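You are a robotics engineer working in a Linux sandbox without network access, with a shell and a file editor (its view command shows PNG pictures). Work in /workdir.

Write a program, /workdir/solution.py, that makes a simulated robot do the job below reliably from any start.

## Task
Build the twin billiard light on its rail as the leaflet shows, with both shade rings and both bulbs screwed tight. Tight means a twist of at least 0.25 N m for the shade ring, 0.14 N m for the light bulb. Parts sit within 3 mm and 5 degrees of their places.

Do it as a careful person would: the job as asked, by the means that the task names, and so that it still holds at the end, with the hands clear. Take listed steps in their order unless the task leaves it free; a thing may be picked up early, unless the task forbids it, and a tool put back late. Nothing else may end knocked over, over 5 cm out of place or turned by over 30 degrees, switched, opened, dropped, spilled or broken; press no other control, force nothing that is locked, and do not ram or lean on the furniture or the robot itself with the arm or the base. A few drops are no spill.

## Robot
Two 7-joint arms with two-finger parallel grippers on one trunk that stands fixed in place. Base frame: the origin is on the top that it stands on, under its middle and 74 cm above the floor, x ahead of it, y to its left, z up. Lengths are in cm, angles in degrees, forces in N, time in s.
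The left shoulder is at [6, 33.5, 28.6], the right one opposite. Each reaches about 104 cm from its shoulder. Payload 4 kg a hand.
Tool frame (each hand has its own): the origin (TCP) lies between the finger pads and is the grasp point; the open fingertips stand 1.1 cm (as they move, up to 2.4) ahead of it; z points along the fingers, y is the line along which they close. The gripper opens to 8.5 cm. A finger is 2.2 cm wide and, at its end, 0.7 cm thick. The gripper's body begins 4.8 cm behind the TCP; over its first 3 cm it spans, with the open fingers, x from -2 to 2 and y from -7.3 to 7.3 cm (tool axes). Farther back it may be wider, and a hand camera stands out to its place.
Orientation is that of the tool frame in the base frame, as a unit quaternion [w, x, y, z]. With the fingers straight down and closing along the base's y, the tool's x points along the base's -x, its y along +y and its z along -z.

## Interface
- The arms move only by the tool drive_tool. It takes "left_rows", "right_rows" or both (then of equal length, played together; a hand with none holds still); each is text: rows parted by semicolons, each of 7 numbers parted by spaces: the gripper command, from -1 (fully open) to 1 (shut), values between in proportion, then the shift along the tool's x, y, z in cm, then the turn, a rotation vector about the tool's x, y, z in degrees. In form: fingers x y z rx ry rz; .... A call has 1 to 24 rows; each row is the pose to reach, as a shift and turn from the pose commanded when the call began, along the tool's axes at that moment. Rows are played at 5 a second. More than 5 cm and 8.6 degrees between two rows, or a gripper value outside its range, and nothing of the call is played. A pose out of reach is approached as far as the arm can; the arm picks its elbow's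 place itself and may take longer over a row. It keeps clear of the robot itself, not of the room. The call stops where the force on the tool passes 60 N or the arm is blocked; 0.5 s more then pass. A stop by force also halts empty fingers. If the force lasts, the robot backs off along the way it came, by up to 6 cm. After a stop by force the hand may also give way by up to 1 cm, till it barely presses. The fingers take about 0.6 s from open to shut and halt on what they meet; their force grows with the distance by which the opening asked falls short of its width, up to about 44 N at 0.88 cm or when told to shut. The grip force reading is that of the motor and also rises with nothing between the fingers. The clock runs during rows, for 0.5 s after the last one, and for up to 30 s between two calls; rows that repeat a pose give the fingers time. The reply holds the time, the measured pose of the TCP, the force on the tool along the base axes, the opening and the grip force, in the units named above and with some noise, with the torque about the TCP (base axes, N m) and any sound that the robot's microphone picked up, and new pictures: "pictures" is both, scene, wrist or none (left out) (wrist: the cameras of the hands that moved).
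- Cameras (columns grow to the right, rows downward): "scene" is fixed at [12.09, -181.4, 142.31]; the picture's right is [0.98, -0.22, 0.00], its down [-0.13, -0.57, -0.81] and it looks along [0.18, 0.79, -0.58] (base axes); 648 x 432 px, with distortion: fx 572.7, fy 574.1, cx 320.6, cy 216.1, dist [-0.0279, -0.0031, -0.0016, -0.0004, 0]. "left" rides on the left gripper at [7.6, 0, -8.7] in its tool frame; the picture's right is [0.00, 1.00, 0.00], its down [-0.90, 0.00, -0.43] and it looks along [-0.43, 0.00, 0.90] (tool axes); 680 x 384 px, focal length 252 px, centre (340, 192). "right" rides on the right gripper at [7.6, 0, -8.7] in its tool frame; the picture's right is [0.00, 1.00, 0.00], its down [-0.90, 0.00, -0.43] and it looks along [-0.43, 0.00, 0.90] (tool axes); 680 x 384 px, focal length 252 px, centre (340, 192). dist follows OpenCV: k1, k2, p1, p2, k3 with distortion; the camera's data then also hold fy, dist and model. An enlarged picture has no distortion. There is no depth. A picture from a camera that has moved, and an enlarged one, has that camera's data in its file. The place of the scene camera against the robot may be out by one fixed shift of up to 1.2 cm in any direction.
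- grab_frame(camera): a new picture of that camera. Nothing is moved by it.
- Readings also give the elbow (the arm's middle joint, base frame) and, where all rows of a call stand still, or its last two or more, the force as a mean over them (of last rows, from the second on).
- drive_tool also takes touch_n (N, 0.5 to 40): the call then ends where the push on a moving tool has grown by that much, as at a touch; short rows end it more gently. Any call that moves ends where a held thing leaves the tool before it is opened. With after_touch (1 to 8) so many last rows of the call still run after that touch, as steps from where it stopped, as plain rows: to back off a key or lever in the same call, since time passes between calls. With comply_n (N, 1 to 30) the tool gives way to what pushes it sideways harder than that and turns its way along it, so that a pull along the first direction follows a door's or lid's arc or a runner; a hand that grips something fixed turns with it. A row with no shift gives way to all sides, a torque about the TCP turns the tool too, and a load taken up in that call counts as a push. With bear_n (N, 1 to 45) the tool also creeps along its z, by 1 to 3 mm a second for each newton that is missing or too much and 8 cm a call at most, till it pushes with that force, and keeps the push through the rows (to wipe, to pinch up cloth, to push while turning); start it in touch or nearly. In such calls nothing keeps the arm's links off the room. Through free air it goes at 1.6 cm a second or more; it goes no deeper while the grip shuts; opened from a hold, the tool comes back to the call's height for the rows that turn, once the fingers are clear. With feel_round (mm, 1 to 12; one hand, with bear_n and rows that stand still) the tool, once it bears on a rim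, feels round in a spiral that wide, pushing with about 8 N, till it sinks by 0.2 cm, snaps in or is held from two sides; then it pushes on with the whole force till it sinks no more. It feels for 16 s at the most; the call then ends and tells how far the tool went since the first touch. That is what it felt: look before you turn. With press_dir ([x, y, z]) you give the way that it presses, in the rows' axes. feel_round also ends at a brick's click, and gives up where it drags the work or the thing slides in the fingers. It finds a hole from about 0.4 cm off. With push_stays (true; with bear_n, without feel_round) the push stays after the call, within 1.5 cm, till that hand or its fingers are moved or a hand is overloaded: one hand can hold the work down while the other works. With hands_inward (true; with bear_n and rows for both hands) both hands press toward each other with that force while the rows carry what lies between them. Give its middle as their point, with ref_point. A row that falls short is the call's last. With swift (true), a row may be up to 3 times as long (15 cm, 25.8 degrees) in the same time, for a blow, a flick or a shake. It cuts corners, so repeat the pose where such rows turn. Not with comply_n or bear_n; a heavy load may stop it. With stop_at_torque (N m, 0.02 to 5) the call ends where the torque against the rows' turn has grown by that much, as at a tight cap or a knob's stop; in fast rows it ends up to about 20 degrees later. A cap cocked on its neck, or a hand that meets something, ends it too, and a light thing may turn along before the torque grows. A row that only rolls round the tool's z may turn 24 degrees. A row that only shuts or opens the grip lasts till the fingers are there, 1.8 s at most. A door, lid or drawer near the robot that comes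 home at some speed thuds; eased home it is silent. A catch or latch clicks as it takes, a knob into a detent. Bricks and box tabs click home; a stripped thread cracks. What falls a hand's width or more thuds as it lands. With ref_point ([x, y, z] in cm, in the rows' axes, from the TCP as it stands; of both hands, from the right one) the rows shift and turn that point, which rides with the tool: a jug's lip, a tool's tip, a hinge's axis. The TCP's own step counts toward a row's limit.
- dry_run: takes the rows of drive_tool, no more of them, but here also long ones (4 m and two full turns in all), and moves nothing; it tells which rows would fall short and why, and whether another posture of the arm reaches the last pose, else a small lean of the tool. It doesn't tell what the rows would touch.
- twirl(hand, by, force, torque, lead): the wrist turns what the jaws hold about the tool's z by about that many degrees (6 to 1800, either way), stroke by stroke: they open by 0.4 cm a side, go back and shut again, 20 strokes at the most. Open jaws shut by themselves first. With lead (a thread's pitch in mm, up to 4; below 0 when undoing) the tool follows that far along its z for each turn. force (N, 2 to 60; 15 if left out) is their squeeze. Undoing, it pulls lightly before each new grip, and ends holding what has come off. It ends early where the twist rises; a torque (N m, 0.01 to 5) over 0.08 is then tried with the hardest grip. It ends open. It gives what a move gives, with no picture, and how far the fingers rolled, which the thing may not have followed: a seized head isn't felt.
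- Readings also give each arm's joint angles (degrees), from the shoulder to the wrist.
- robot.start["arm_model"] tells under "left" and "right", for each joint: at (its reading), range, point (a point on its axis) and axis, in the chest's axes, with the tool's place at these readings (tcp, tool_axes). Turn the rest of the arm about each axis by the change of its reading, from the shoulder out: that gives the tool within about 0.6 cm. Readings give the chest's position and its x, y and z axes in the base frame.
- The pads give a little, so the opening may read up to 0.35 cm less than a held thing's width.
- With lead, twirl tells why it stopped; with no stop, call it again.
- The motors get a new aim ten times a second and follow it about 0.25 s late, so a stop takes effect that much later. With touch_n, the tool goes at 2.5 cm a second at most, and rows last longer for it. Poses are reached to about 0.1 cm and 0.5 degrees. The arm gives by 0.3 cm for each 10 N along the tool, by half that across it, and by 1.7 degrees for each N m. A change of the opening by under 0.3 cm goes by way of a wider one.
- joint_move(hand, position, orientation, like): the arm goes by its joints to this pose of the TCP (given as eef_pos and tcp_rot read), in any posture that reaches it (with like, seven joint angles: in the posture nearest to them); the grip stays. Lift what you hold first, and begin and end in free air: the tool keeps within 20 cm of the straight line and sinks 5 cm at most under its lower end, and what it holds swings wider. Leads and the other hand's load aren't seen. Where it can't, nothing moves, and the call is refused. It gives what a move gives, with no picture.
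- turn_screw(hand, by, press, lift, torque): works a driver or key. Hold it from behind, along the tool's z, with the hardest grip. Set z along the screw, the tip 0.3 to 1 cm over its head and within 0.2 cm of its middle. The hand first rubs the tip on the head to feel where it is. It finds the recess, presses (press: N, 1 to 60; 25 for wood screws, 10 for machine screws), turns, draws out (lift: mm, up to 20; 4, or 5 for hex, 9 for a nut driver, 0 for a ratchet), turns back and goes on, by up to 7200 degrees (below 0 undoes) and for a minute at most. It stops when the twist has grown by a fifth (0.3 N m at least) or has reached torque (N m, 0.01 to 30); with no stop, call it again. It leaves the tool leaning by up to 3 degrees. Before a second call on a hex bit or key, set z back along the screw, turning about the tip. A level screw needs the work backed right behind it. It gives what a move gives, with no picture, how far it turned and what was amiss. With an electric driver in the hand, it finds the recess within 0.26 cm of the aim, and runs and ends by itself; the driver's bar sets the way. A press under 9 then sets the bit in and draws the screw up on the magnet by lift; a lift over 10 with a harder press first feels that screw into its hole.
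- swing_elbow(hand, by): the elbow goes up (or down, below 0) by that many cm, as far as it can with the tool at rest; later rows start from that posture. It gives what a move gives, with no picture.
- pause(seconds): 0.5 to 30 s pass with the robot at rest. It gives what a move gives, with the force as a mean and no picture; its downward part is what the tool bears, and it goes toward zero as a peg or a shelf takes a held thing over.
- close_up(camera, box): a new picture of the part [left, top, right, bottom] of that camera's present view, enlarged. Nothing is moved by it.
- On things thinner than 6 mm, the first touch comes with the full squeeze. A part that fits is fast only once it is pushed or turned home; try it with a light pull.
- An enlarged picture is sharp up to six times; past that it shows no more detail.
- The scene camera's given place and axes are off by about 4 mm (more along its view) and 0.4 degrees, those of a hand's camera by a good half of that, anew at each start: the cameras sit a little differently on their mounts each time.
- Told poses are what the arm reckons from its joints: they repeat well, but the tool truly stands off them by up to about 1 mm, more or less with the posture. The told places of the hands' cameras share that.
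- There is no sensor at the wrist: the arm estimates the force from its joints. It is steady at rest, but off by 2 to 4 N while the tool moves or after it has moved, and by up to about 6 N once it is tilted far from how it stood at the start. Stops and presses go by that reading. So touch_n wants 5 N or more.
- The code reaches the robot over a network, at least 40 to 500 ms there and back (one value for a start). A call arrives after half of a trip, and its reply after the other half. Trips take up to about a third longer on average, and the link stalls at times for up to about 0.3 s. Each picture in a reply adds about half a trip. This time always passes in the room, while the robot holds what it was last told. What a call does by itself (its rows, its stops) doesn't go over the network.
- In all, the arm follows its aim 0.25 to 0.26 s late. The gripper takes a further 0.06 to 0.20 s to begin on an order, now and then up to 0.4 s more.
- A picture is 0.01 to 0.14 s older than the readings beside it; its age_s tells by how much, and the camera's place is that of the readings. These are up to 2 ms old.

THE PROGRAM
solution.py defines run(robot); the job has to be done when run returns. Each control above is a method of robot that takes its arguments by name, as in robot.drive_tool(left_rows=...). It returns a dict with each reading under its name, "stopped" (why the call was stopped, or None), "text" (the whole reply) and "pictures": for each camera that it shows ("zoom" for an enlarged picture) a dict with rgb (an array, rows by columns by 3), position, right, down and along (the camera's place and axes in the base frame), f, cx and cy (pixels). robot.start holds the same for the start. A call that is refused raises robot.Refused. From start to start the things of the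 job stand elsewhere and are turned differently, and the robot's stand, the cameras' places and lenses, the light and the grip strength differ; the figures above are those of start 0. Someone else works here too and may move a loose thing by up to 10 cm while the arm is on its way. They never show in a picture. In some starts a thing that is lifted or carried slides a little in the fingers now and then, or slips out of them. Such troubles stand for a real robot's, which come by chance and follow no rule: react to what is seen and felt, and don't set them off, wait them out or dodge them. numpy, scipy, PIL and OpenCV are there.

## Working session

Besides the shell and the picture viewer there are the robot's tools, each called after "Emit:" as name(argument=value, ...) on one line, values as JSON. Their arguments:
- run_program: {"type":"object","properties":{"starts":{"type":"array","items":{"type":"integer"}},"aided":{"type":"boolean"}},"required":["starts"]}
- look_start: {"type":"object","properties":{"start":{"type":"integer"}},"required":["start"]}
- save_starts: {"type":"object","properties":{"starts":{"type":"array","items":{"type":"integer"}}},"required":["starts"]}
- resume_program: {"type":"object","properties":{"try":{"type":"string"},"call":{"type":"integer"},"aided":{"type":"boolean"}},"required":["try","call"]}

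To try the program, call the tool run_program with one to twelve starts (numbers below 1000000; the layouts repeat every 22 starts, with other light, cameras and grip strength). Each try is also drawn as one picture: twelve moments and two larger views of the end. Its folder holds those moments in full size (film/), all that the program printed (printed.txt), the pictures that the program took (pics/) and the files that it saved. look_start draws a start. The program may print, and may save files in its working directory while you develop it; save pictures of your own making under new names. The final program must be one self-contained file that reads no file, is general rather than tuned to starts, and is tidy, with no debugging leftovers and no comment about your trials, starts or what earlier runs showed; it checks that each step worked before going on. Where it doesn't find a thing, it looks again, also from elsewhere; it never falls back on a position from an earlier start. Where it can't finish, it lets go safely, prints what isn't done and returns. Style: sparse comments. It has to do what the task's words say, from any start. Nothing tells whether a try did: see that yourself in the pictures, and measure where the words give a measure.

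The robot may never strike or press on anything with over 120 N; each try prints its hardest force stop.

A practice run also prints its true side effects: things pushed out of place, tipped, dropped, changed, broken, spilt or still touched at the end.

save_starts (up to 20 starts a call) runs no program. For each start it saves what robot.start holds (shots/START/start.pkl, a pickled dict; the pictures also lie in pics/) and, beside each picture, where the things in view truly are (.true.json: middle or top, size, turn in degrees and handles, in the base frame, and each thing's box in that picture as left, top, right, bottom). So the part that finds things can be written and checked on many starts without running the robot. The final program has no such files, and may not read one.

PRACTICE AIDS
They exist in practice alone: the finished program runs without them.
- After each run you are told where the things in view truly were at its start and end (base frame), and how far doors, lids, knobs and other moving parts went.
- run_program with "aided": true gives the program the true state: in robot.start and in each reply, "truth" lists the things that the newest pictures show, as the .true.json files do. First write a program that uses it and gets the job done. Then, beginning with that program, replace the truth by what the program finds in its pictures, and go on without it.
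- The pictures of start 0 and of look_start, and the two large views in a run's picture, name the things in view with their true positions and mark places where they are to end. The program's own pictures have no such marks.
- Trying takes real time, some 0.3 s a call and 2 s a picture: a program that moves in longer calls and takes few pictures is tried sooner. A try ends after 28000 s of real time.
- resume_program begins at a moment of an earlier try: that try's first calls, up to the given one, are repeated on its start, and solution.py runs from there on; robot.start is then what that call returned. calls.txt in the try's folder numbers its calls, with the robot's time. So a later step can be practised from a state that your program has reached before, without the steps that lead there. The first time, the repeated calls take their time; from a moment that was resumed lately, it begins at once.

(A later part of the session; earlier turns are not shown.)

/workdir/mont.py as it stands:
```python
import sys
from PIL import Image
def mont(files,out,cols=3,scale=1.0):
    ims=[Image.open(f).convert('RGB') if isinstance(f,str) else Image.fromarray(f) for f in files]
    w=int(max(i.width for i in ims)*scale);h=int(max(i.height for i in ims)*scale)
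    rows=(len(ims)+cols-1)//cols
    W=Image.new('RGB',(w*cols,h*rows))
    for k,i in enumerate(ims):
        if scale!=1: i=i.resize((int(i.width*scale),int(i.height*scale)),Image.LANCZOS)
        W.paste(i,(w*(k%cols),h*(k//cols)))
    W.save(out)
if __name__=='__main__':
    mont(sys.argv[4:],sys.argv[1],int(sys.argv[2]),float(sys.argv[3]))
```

View /tmp/m.png

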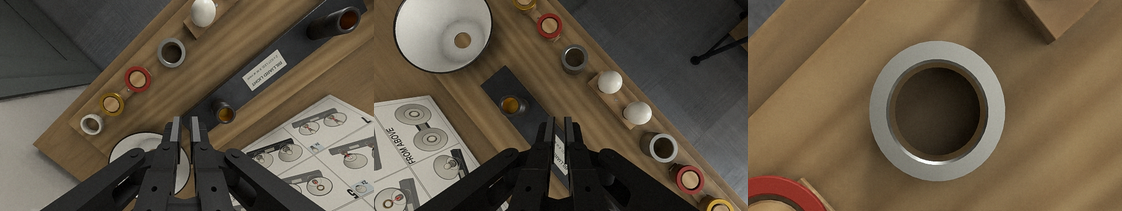

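```bash
cd /workdir && grep -n -B4 -A3 "left the tool" runs/039_start219/calls.txt | cut -c1-260; echo; head -c 600 runs/039_start222/calls.txt; echo; ls runs/039_start222/pics | grep png | tail -70 | tr '\n' ' '; echo; grep -n "show in the fingers" -B45 -A12 solution.py
```

```text
1 0.2 s grab_frame
2 0.3 s grab_frame
3 1.2 s drive_tool
4 2.0 s drive_tool
5 10.0 s joint_move
6 17.4 s joint_move
7 21.6 s drive_tool
8 21.6 s grab_frame
9 25.1 s drive_tool
10 25.3 s grab_frame
11 29.3 s drive_tool
12 31.3 s drive_tool
13 31.4 s grab_frame
14 34.9 s drive_tool
15 34.9 s grab_frame
16 37.8 s drive_tool
17 37.9 s grab_frame
18 52.7 s drive_tool
19 52.8 s close_up
20 55.7 s drive_tool
21 55.8 s close_up
22 58.8 s drive_tool
23 58.9 s close_up
24 63.5 s drive_tool
25 63.6 s close_up
26 66.5 s drive_tool
27 68.3 s swing_elbow
28 68.4 s close_up
29 71.3 s drive_tool
30 72.8 s swi
334_right.png 339_zoom.png 344_zoom.png 351_zoom.png 352_zoom.png 356_zoom.png 358_zoom.png 360_zoom.png 364_zoom.png 366_zoom.png 367_left.png 370_zoom.png 372_zoom.png 381_zoom.png 382_zoom.png 384_zoom.png 386_zoom.png 388_zoom.png 395_zoom.png 397_zoom.png 398_left.png 401_zoom.png 405_zoom.png 414_zoom.png 415_zoom.png 430_zoom.png 431_zoom.png 434_zoom.png 436_zoom.png 438_zoom.png 444_zoom.png 446_zoom.png 447_right.png 452_zoom.png 456_zoom.png 464_zoom.png 465_zoom.png 477_zoom.png 478_zoom.png 480_zoom.png 482_zoom.png 484_zoom.png 490_zoom.png 492_zoom.png 497_zoom.png 506_right.png 509_right.png 512_right.png 514_right.png 517_zoom.png 520_zoom.png 523_zoom.png 525_zoom.png 527_zoom.png 529_zoom.png 534_zoom.png 536_zoom.png 540_zoom.png 542_zoom.png 549_zoom.png 561_zoom.png 565_zoom.png 567_zoom.png 569_zoom.png 573_zoom.png 575_zoom.png 580_zoom.png 584_zoom.png 591_zoom.png 602_zoom.png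 
1072-            views = self.look_round(Thing(part.kind, place + 5 * UP), part, 4)
1073-            self.follow_sockets(views)
1074-            results = detect(part.kind, *self.bench.resting_poses(part, place, 20), views, 10, 0.8, 12)
1075-            for rough in [t for t, score in results if score > 0.38 and self.bench.has_room_for(t, part)][:2]:
1076-                if best[1] < SURE_MATCH:
1077-                    best = max(best, self.look_closer(rough, part), key=lambda result: result[1])
1078-            if best[1] >= (SURE_MATCH if i < len(places) else GOOD_MATCH - 0.05):
1079-                part.move_to(best[0])
1080-                return self.bench.level_off(part)
1081-        raise Lost(f"the {part.kind} is nowhere to be seen")
1082-
1083-    def sight_socket(self, socket):
1084-        found, score = refine(socket, [self.arm.look(socket.hoops(2.0)[-1])], 0.7)
1085-        if score < GOOD_MATCH:
1086-            for rough, _ in detect("socket", *standing_poses(socket, 12), [self.arm.look()], 3)[:1]:
1087-                found, score = refine(rough, [self.arm.look(rough.hoops(2.0)[-1])], 0.7)
1088-        if score > GOOD_MATCH:
1089-            self.bench.shift_socket(socket, found)
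1090-        return score > GOOD_MATCH
1091-
1092-    def check_shade(self, socket):
1093-        """A shade lies loose till its ring is on; one that has come off is fitted anew."""
1094-        loose = [t for t in self.bench.stack(socket) if t.foot[2] > SHAPES["shade"].seat - 0.2 and t.kind != "gasket"]
1095-        if loose and loose[0].kind == "shade" and loose[-1].kind not in THREADS:
1096-            score = match(loose[0], [self.arm.look()], 0.3)
1097-            if score < SURE_MATCH:
1098-                self.todo[:0] = [(t, socket) for t in loose]
1099-                self.astray.update(loose)
1100-                raise Trouble("a shade has come off")
1101-
1102-    def sight_held(self):
1103-        """Measures how the part sits in the fingers; returns how far that is from what was thought."""
1104-        part = self.hold.follow()
1105-        if not self.hold.is_firm():
1106-            raise Trouble(f"the {part.kind} has left the fingers")
1107-        view, before = self.arm.look(part.outline(1.5)), part.foot
1108-        if view.share(part) > 2 * view.block(self.bench.others(part)).share(part):
1109-            return 0.0
1110-        # The size of pinched rubber doesn't tell its distance.
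1111-        lift = float(part.kind != "gasket")
1112-        found, score = refine(part, [view], 0.5, lift / 2, {"shade": 4, "collar": 2, "ring": 2}.get(part.kind, 0))
1113-        slid, slid_score = refine(part, [view], 1.2, lift, 0 if part.kind == "bulb" and tilt(part.axis) < 45 else 20)
1114-        if slid_score > score and advantage(slid, found, [view]) > 0.03:
1115-            found, score = slid, slid_score
1116-        if score < GOOD_MATCH:
1117:            raise Trouble(f"the {part.kind} doesn't show in the fingers")
1118-        part.foot, part.axis = found.foot, found.axis
1119-        self.hold.fix()
1120-        return norm(part.foot - before)
1121-
1122-    def inspect(self, part, socket, height):
1123-        """Measures a part on its socket, where its underside should be at `height`."""
1124-        arm = self.arm
1125-        top = height + part.shape.height if part.kind in THREADS else SOCKET_TOP
1126-        arm.opening = max(arm.opening, 3.0 if part.kind == "shade" else 6.5)
1127-        self.hover_over(socket, top)
1128-        if part.kind != "bulb":
1129-            self.sight_socket(socket)
```

View /workdir/runs/039_start222/film.png

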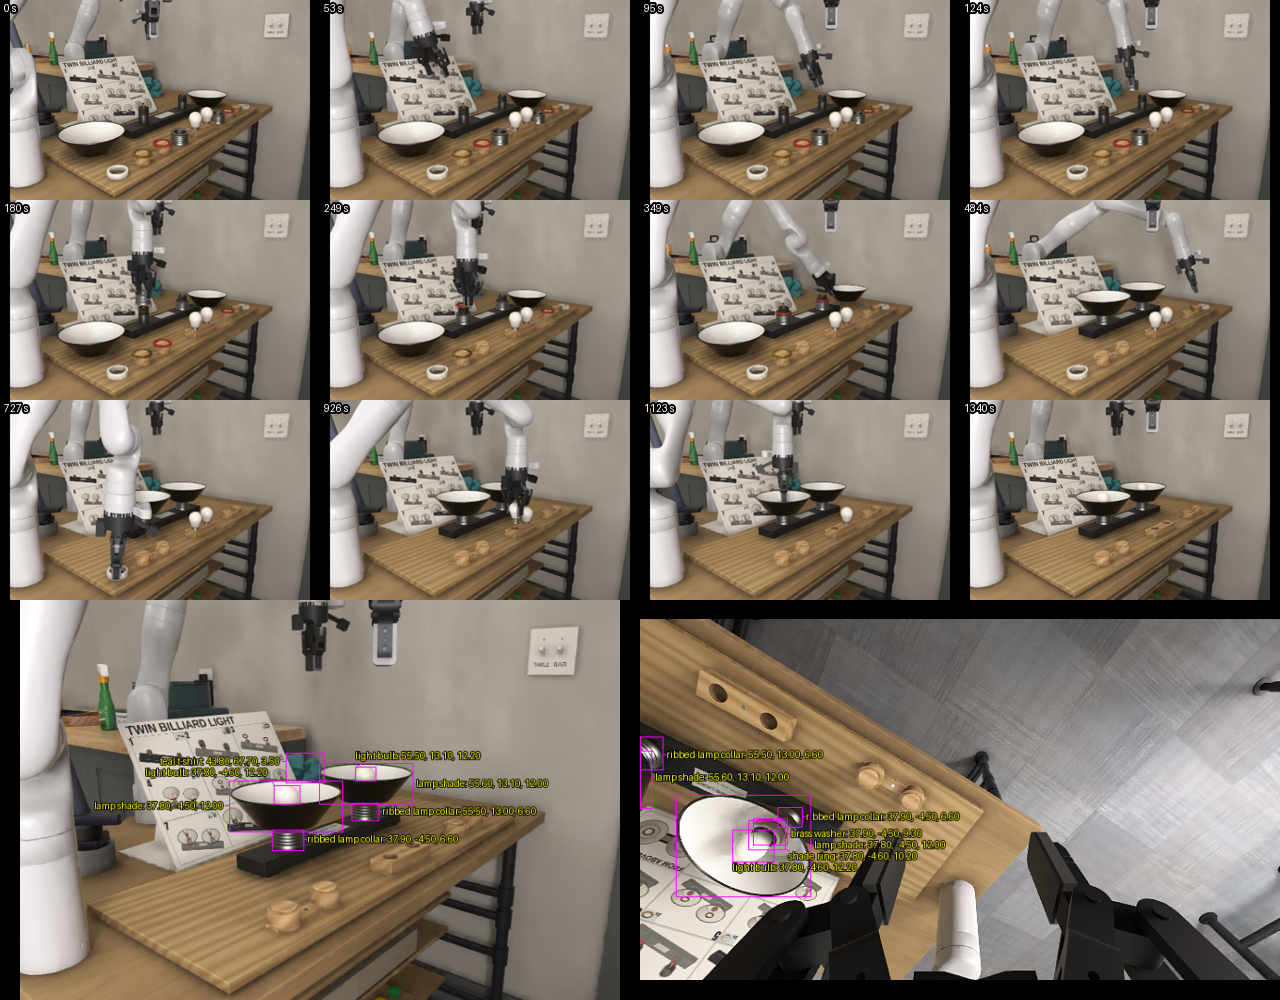

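```bash
cd /workdir && sed -n 488,545p runs/039_start222/calls.txt | tr '\n' ';'; echo; sed -n 62,95p runs/039_start219/calls.txt | tr '\n' ';'; ls runs/039_start219/pics | grep png | sed -n 28,50p | tr '\n' ' '; python - <<'E'
import sys; sys.path.insert(0,'/workdir')
from mont import mont
d='/workdir/runs/039_start222/pics/'
mont([d+n+'.png' for n in ['490_zoom','492_zoom','497_zoom','506_right','509_right','517_zoom','520_zoom','529_zoom','540_zoom']],'/tmp/m2.png',3,0.6)
E
```

```text
488 1038.5 s drive_tool;489 1039.5 s drive_tool;490 1039.5 s close_up;491 1041.6 s drive_tool;492 1041.7 s close_up;493 1043.6 s drive_tool;494 1047.0 s drive_tool;495 1048.4 s drive_tool;496 1049.6 s drive_tool;497 1050.8 s drive_tool;498 1050.9 s close_up;499 1053.6 s drive_tool;500 1055.8 s drive_tool;501 1056.8 s drive_tool;502 1123.2 s twirl;503 1149.8 s twirl;504 1161.9 s twirl;505 1163.2 s drive_tool;506 1164.4 s drive_tool;507 1169.9 s drive_tool;508 1170.7 s drive_tool;509 1170.8 s close_up;510 1177.2 s drive_tool;511 1182.7 s drive_tool;512 1182.8 s close_up;513 1184.8 s drive_tool;514 1184.9 s close_up;515 1187.4 s drive_tool;516 1187.5 s close_up;517 1189.1 s drive_tool;518 1190.1 s drive_tool;519 1191.3 s drive_tool;520 1191.4 s close_up;521 1196.5 s drive_tool;522 1196.6 s close_up;523 1198.5 s drive_tool;524 1199.5 s drive_tool;525 1200.5 s drive_tool;526 1201.5 s drive_tool;527 1201.6 s close_up;528 1204.0 s drive_tool;529 1205.0 s drive_tool;530 1205.9 s drive_tool;531 1206.0 s close_up;532 1208.0 s drive_tool;533 1209.0 s drive_tool;534 1212.4 s drive_tool;535 1213.4 s drive_tool;536 1214.4 s drive_tool;537 1215.8 s drive_tool;538 1215.9 s close_up;539 1218.8 s drive_tool;540 1221.0 s drive_tool;541 1222.1 s drive_tool;542 1287.4 s twirl;543 1314.3 s twirl;544 1326.0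 s twirl;545 1326.7 s drive_tool;
62 125.7 s drive_tool;63 129.6 s drive_tool;64 129.7 s grab_frame;65 131.6 s drive_tool;66 131.7 s grab_frame;67 135.8 s drive_tool;68 137.4 s swing_elbow;69 137.5 s grab_frame;70 140.6 s drive_tool;71 140.7 s grab_frame;72 176.1 s drive_tool;73 177.5 s drive_tool;74 177.6 s close_up;75 179.5 s drive_tool;76 179.6 s close_up;77 183.9 s drive_tool;78 185.8 s swing_elbow;79 185.9 s close_up;80 201.2 s drive_tool;81 201.3 s close_up;82 204.2 s drive_tool;83 204.3 s close_up;84 206.5 s drive_tool;85 206.6 s close_up;86 208.1 s drive_tool;87 209.8 s drive_tool;88 211.2 s drive_tool;89 211.3 s close_up;90 216.1 s drive_tool;91 216.2 s close_up;92 217.9 s drive_tool;93 218.9 s drive_tool;94 219.9 s drive_tool;95 220.9 s drive_tool;075_zoom.png 080_left.png 083_left.png 086_left.png 089_left.png 093_zoom.png 095_zoom.png 099_zoom.png 102_zoom.png 104_zoom.png 106_zoom.png 110_zoom.png 113_zoom.png 118_zoom.png 122_zoom.png 132_zoom.png 133_zoom.png 137_zoom.png 139_zoom.png 142_zoom.png 146_zoom.png 148_zoom.png 154_zoom.png 
```

View /tmp/m2.png

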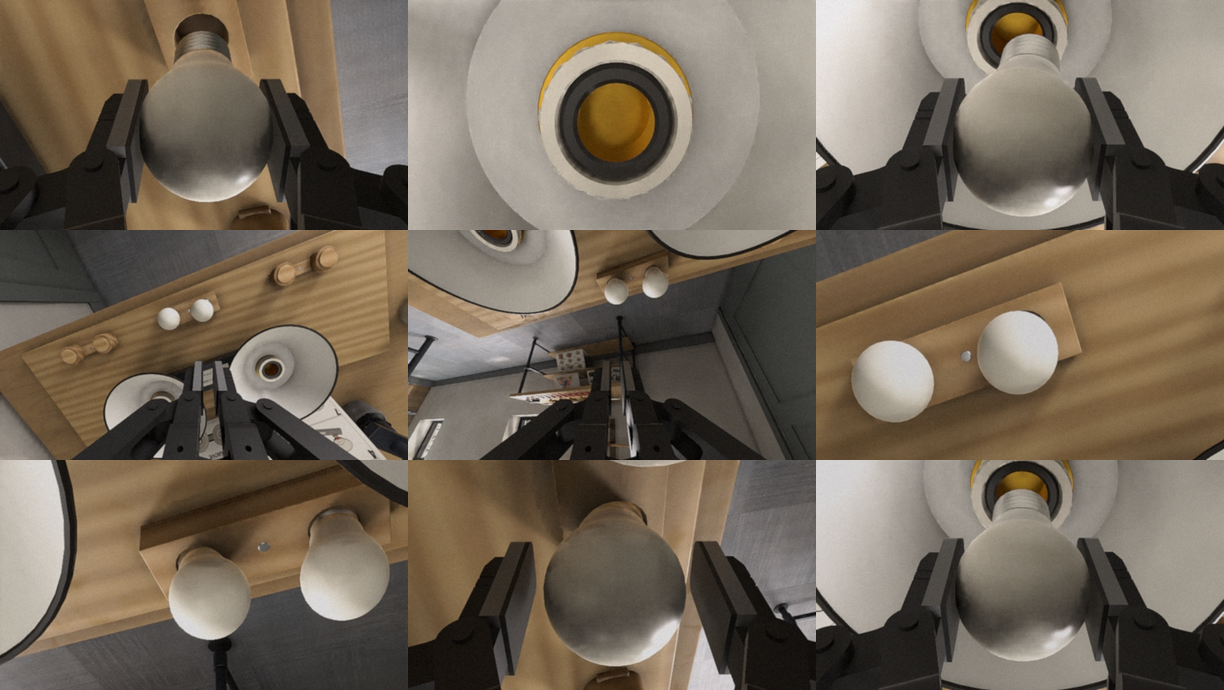

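```bash
cd /workdir && python - <<'E'
import sys,glob; sys.path.insert(0,'/workdir')
from mont import mont
ims=[sorted(glob.glob(r+'/film/*.png'))[-1] for r in sorted(glob.glob('/workdir/runs/039_*'))]
mont(ims,'/tmp/m3.png',4,0.6)
d='/workdir/runs/039_start219/pics/'
mont([d+n+'.png' for n in ['075_zoom','080_left','093_zoom']],'/tmp/m4.png',3,0.6)
E
python -m py_compile solution.py && echo compiles; grep -nE "open\(|pickle|imread|imwrite|truth|np\.load|np\.save" solution.py; rm -rf __pycache__
```

```text
compiles
```

View /tmp/m3.png

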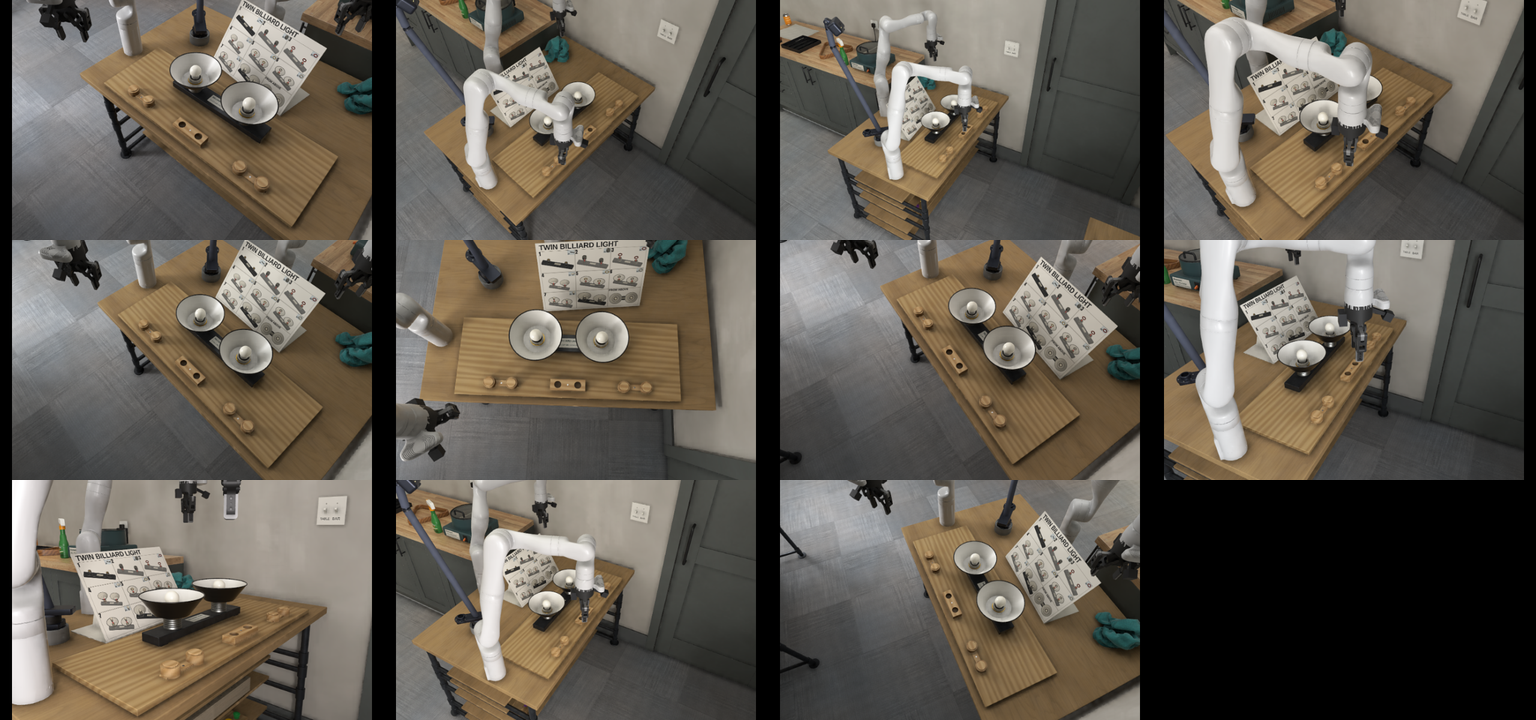

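View /tmp/m4.png

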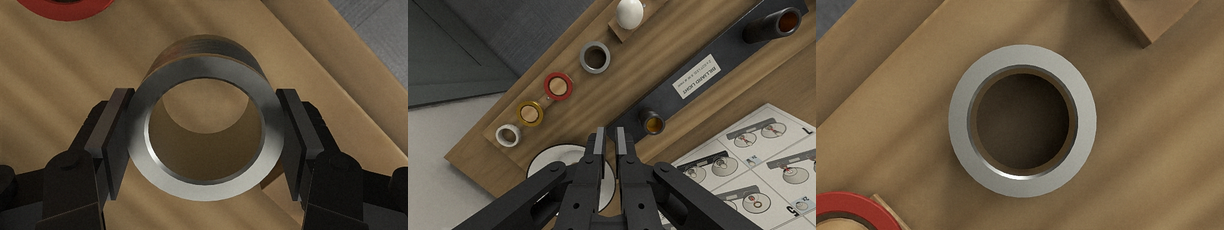

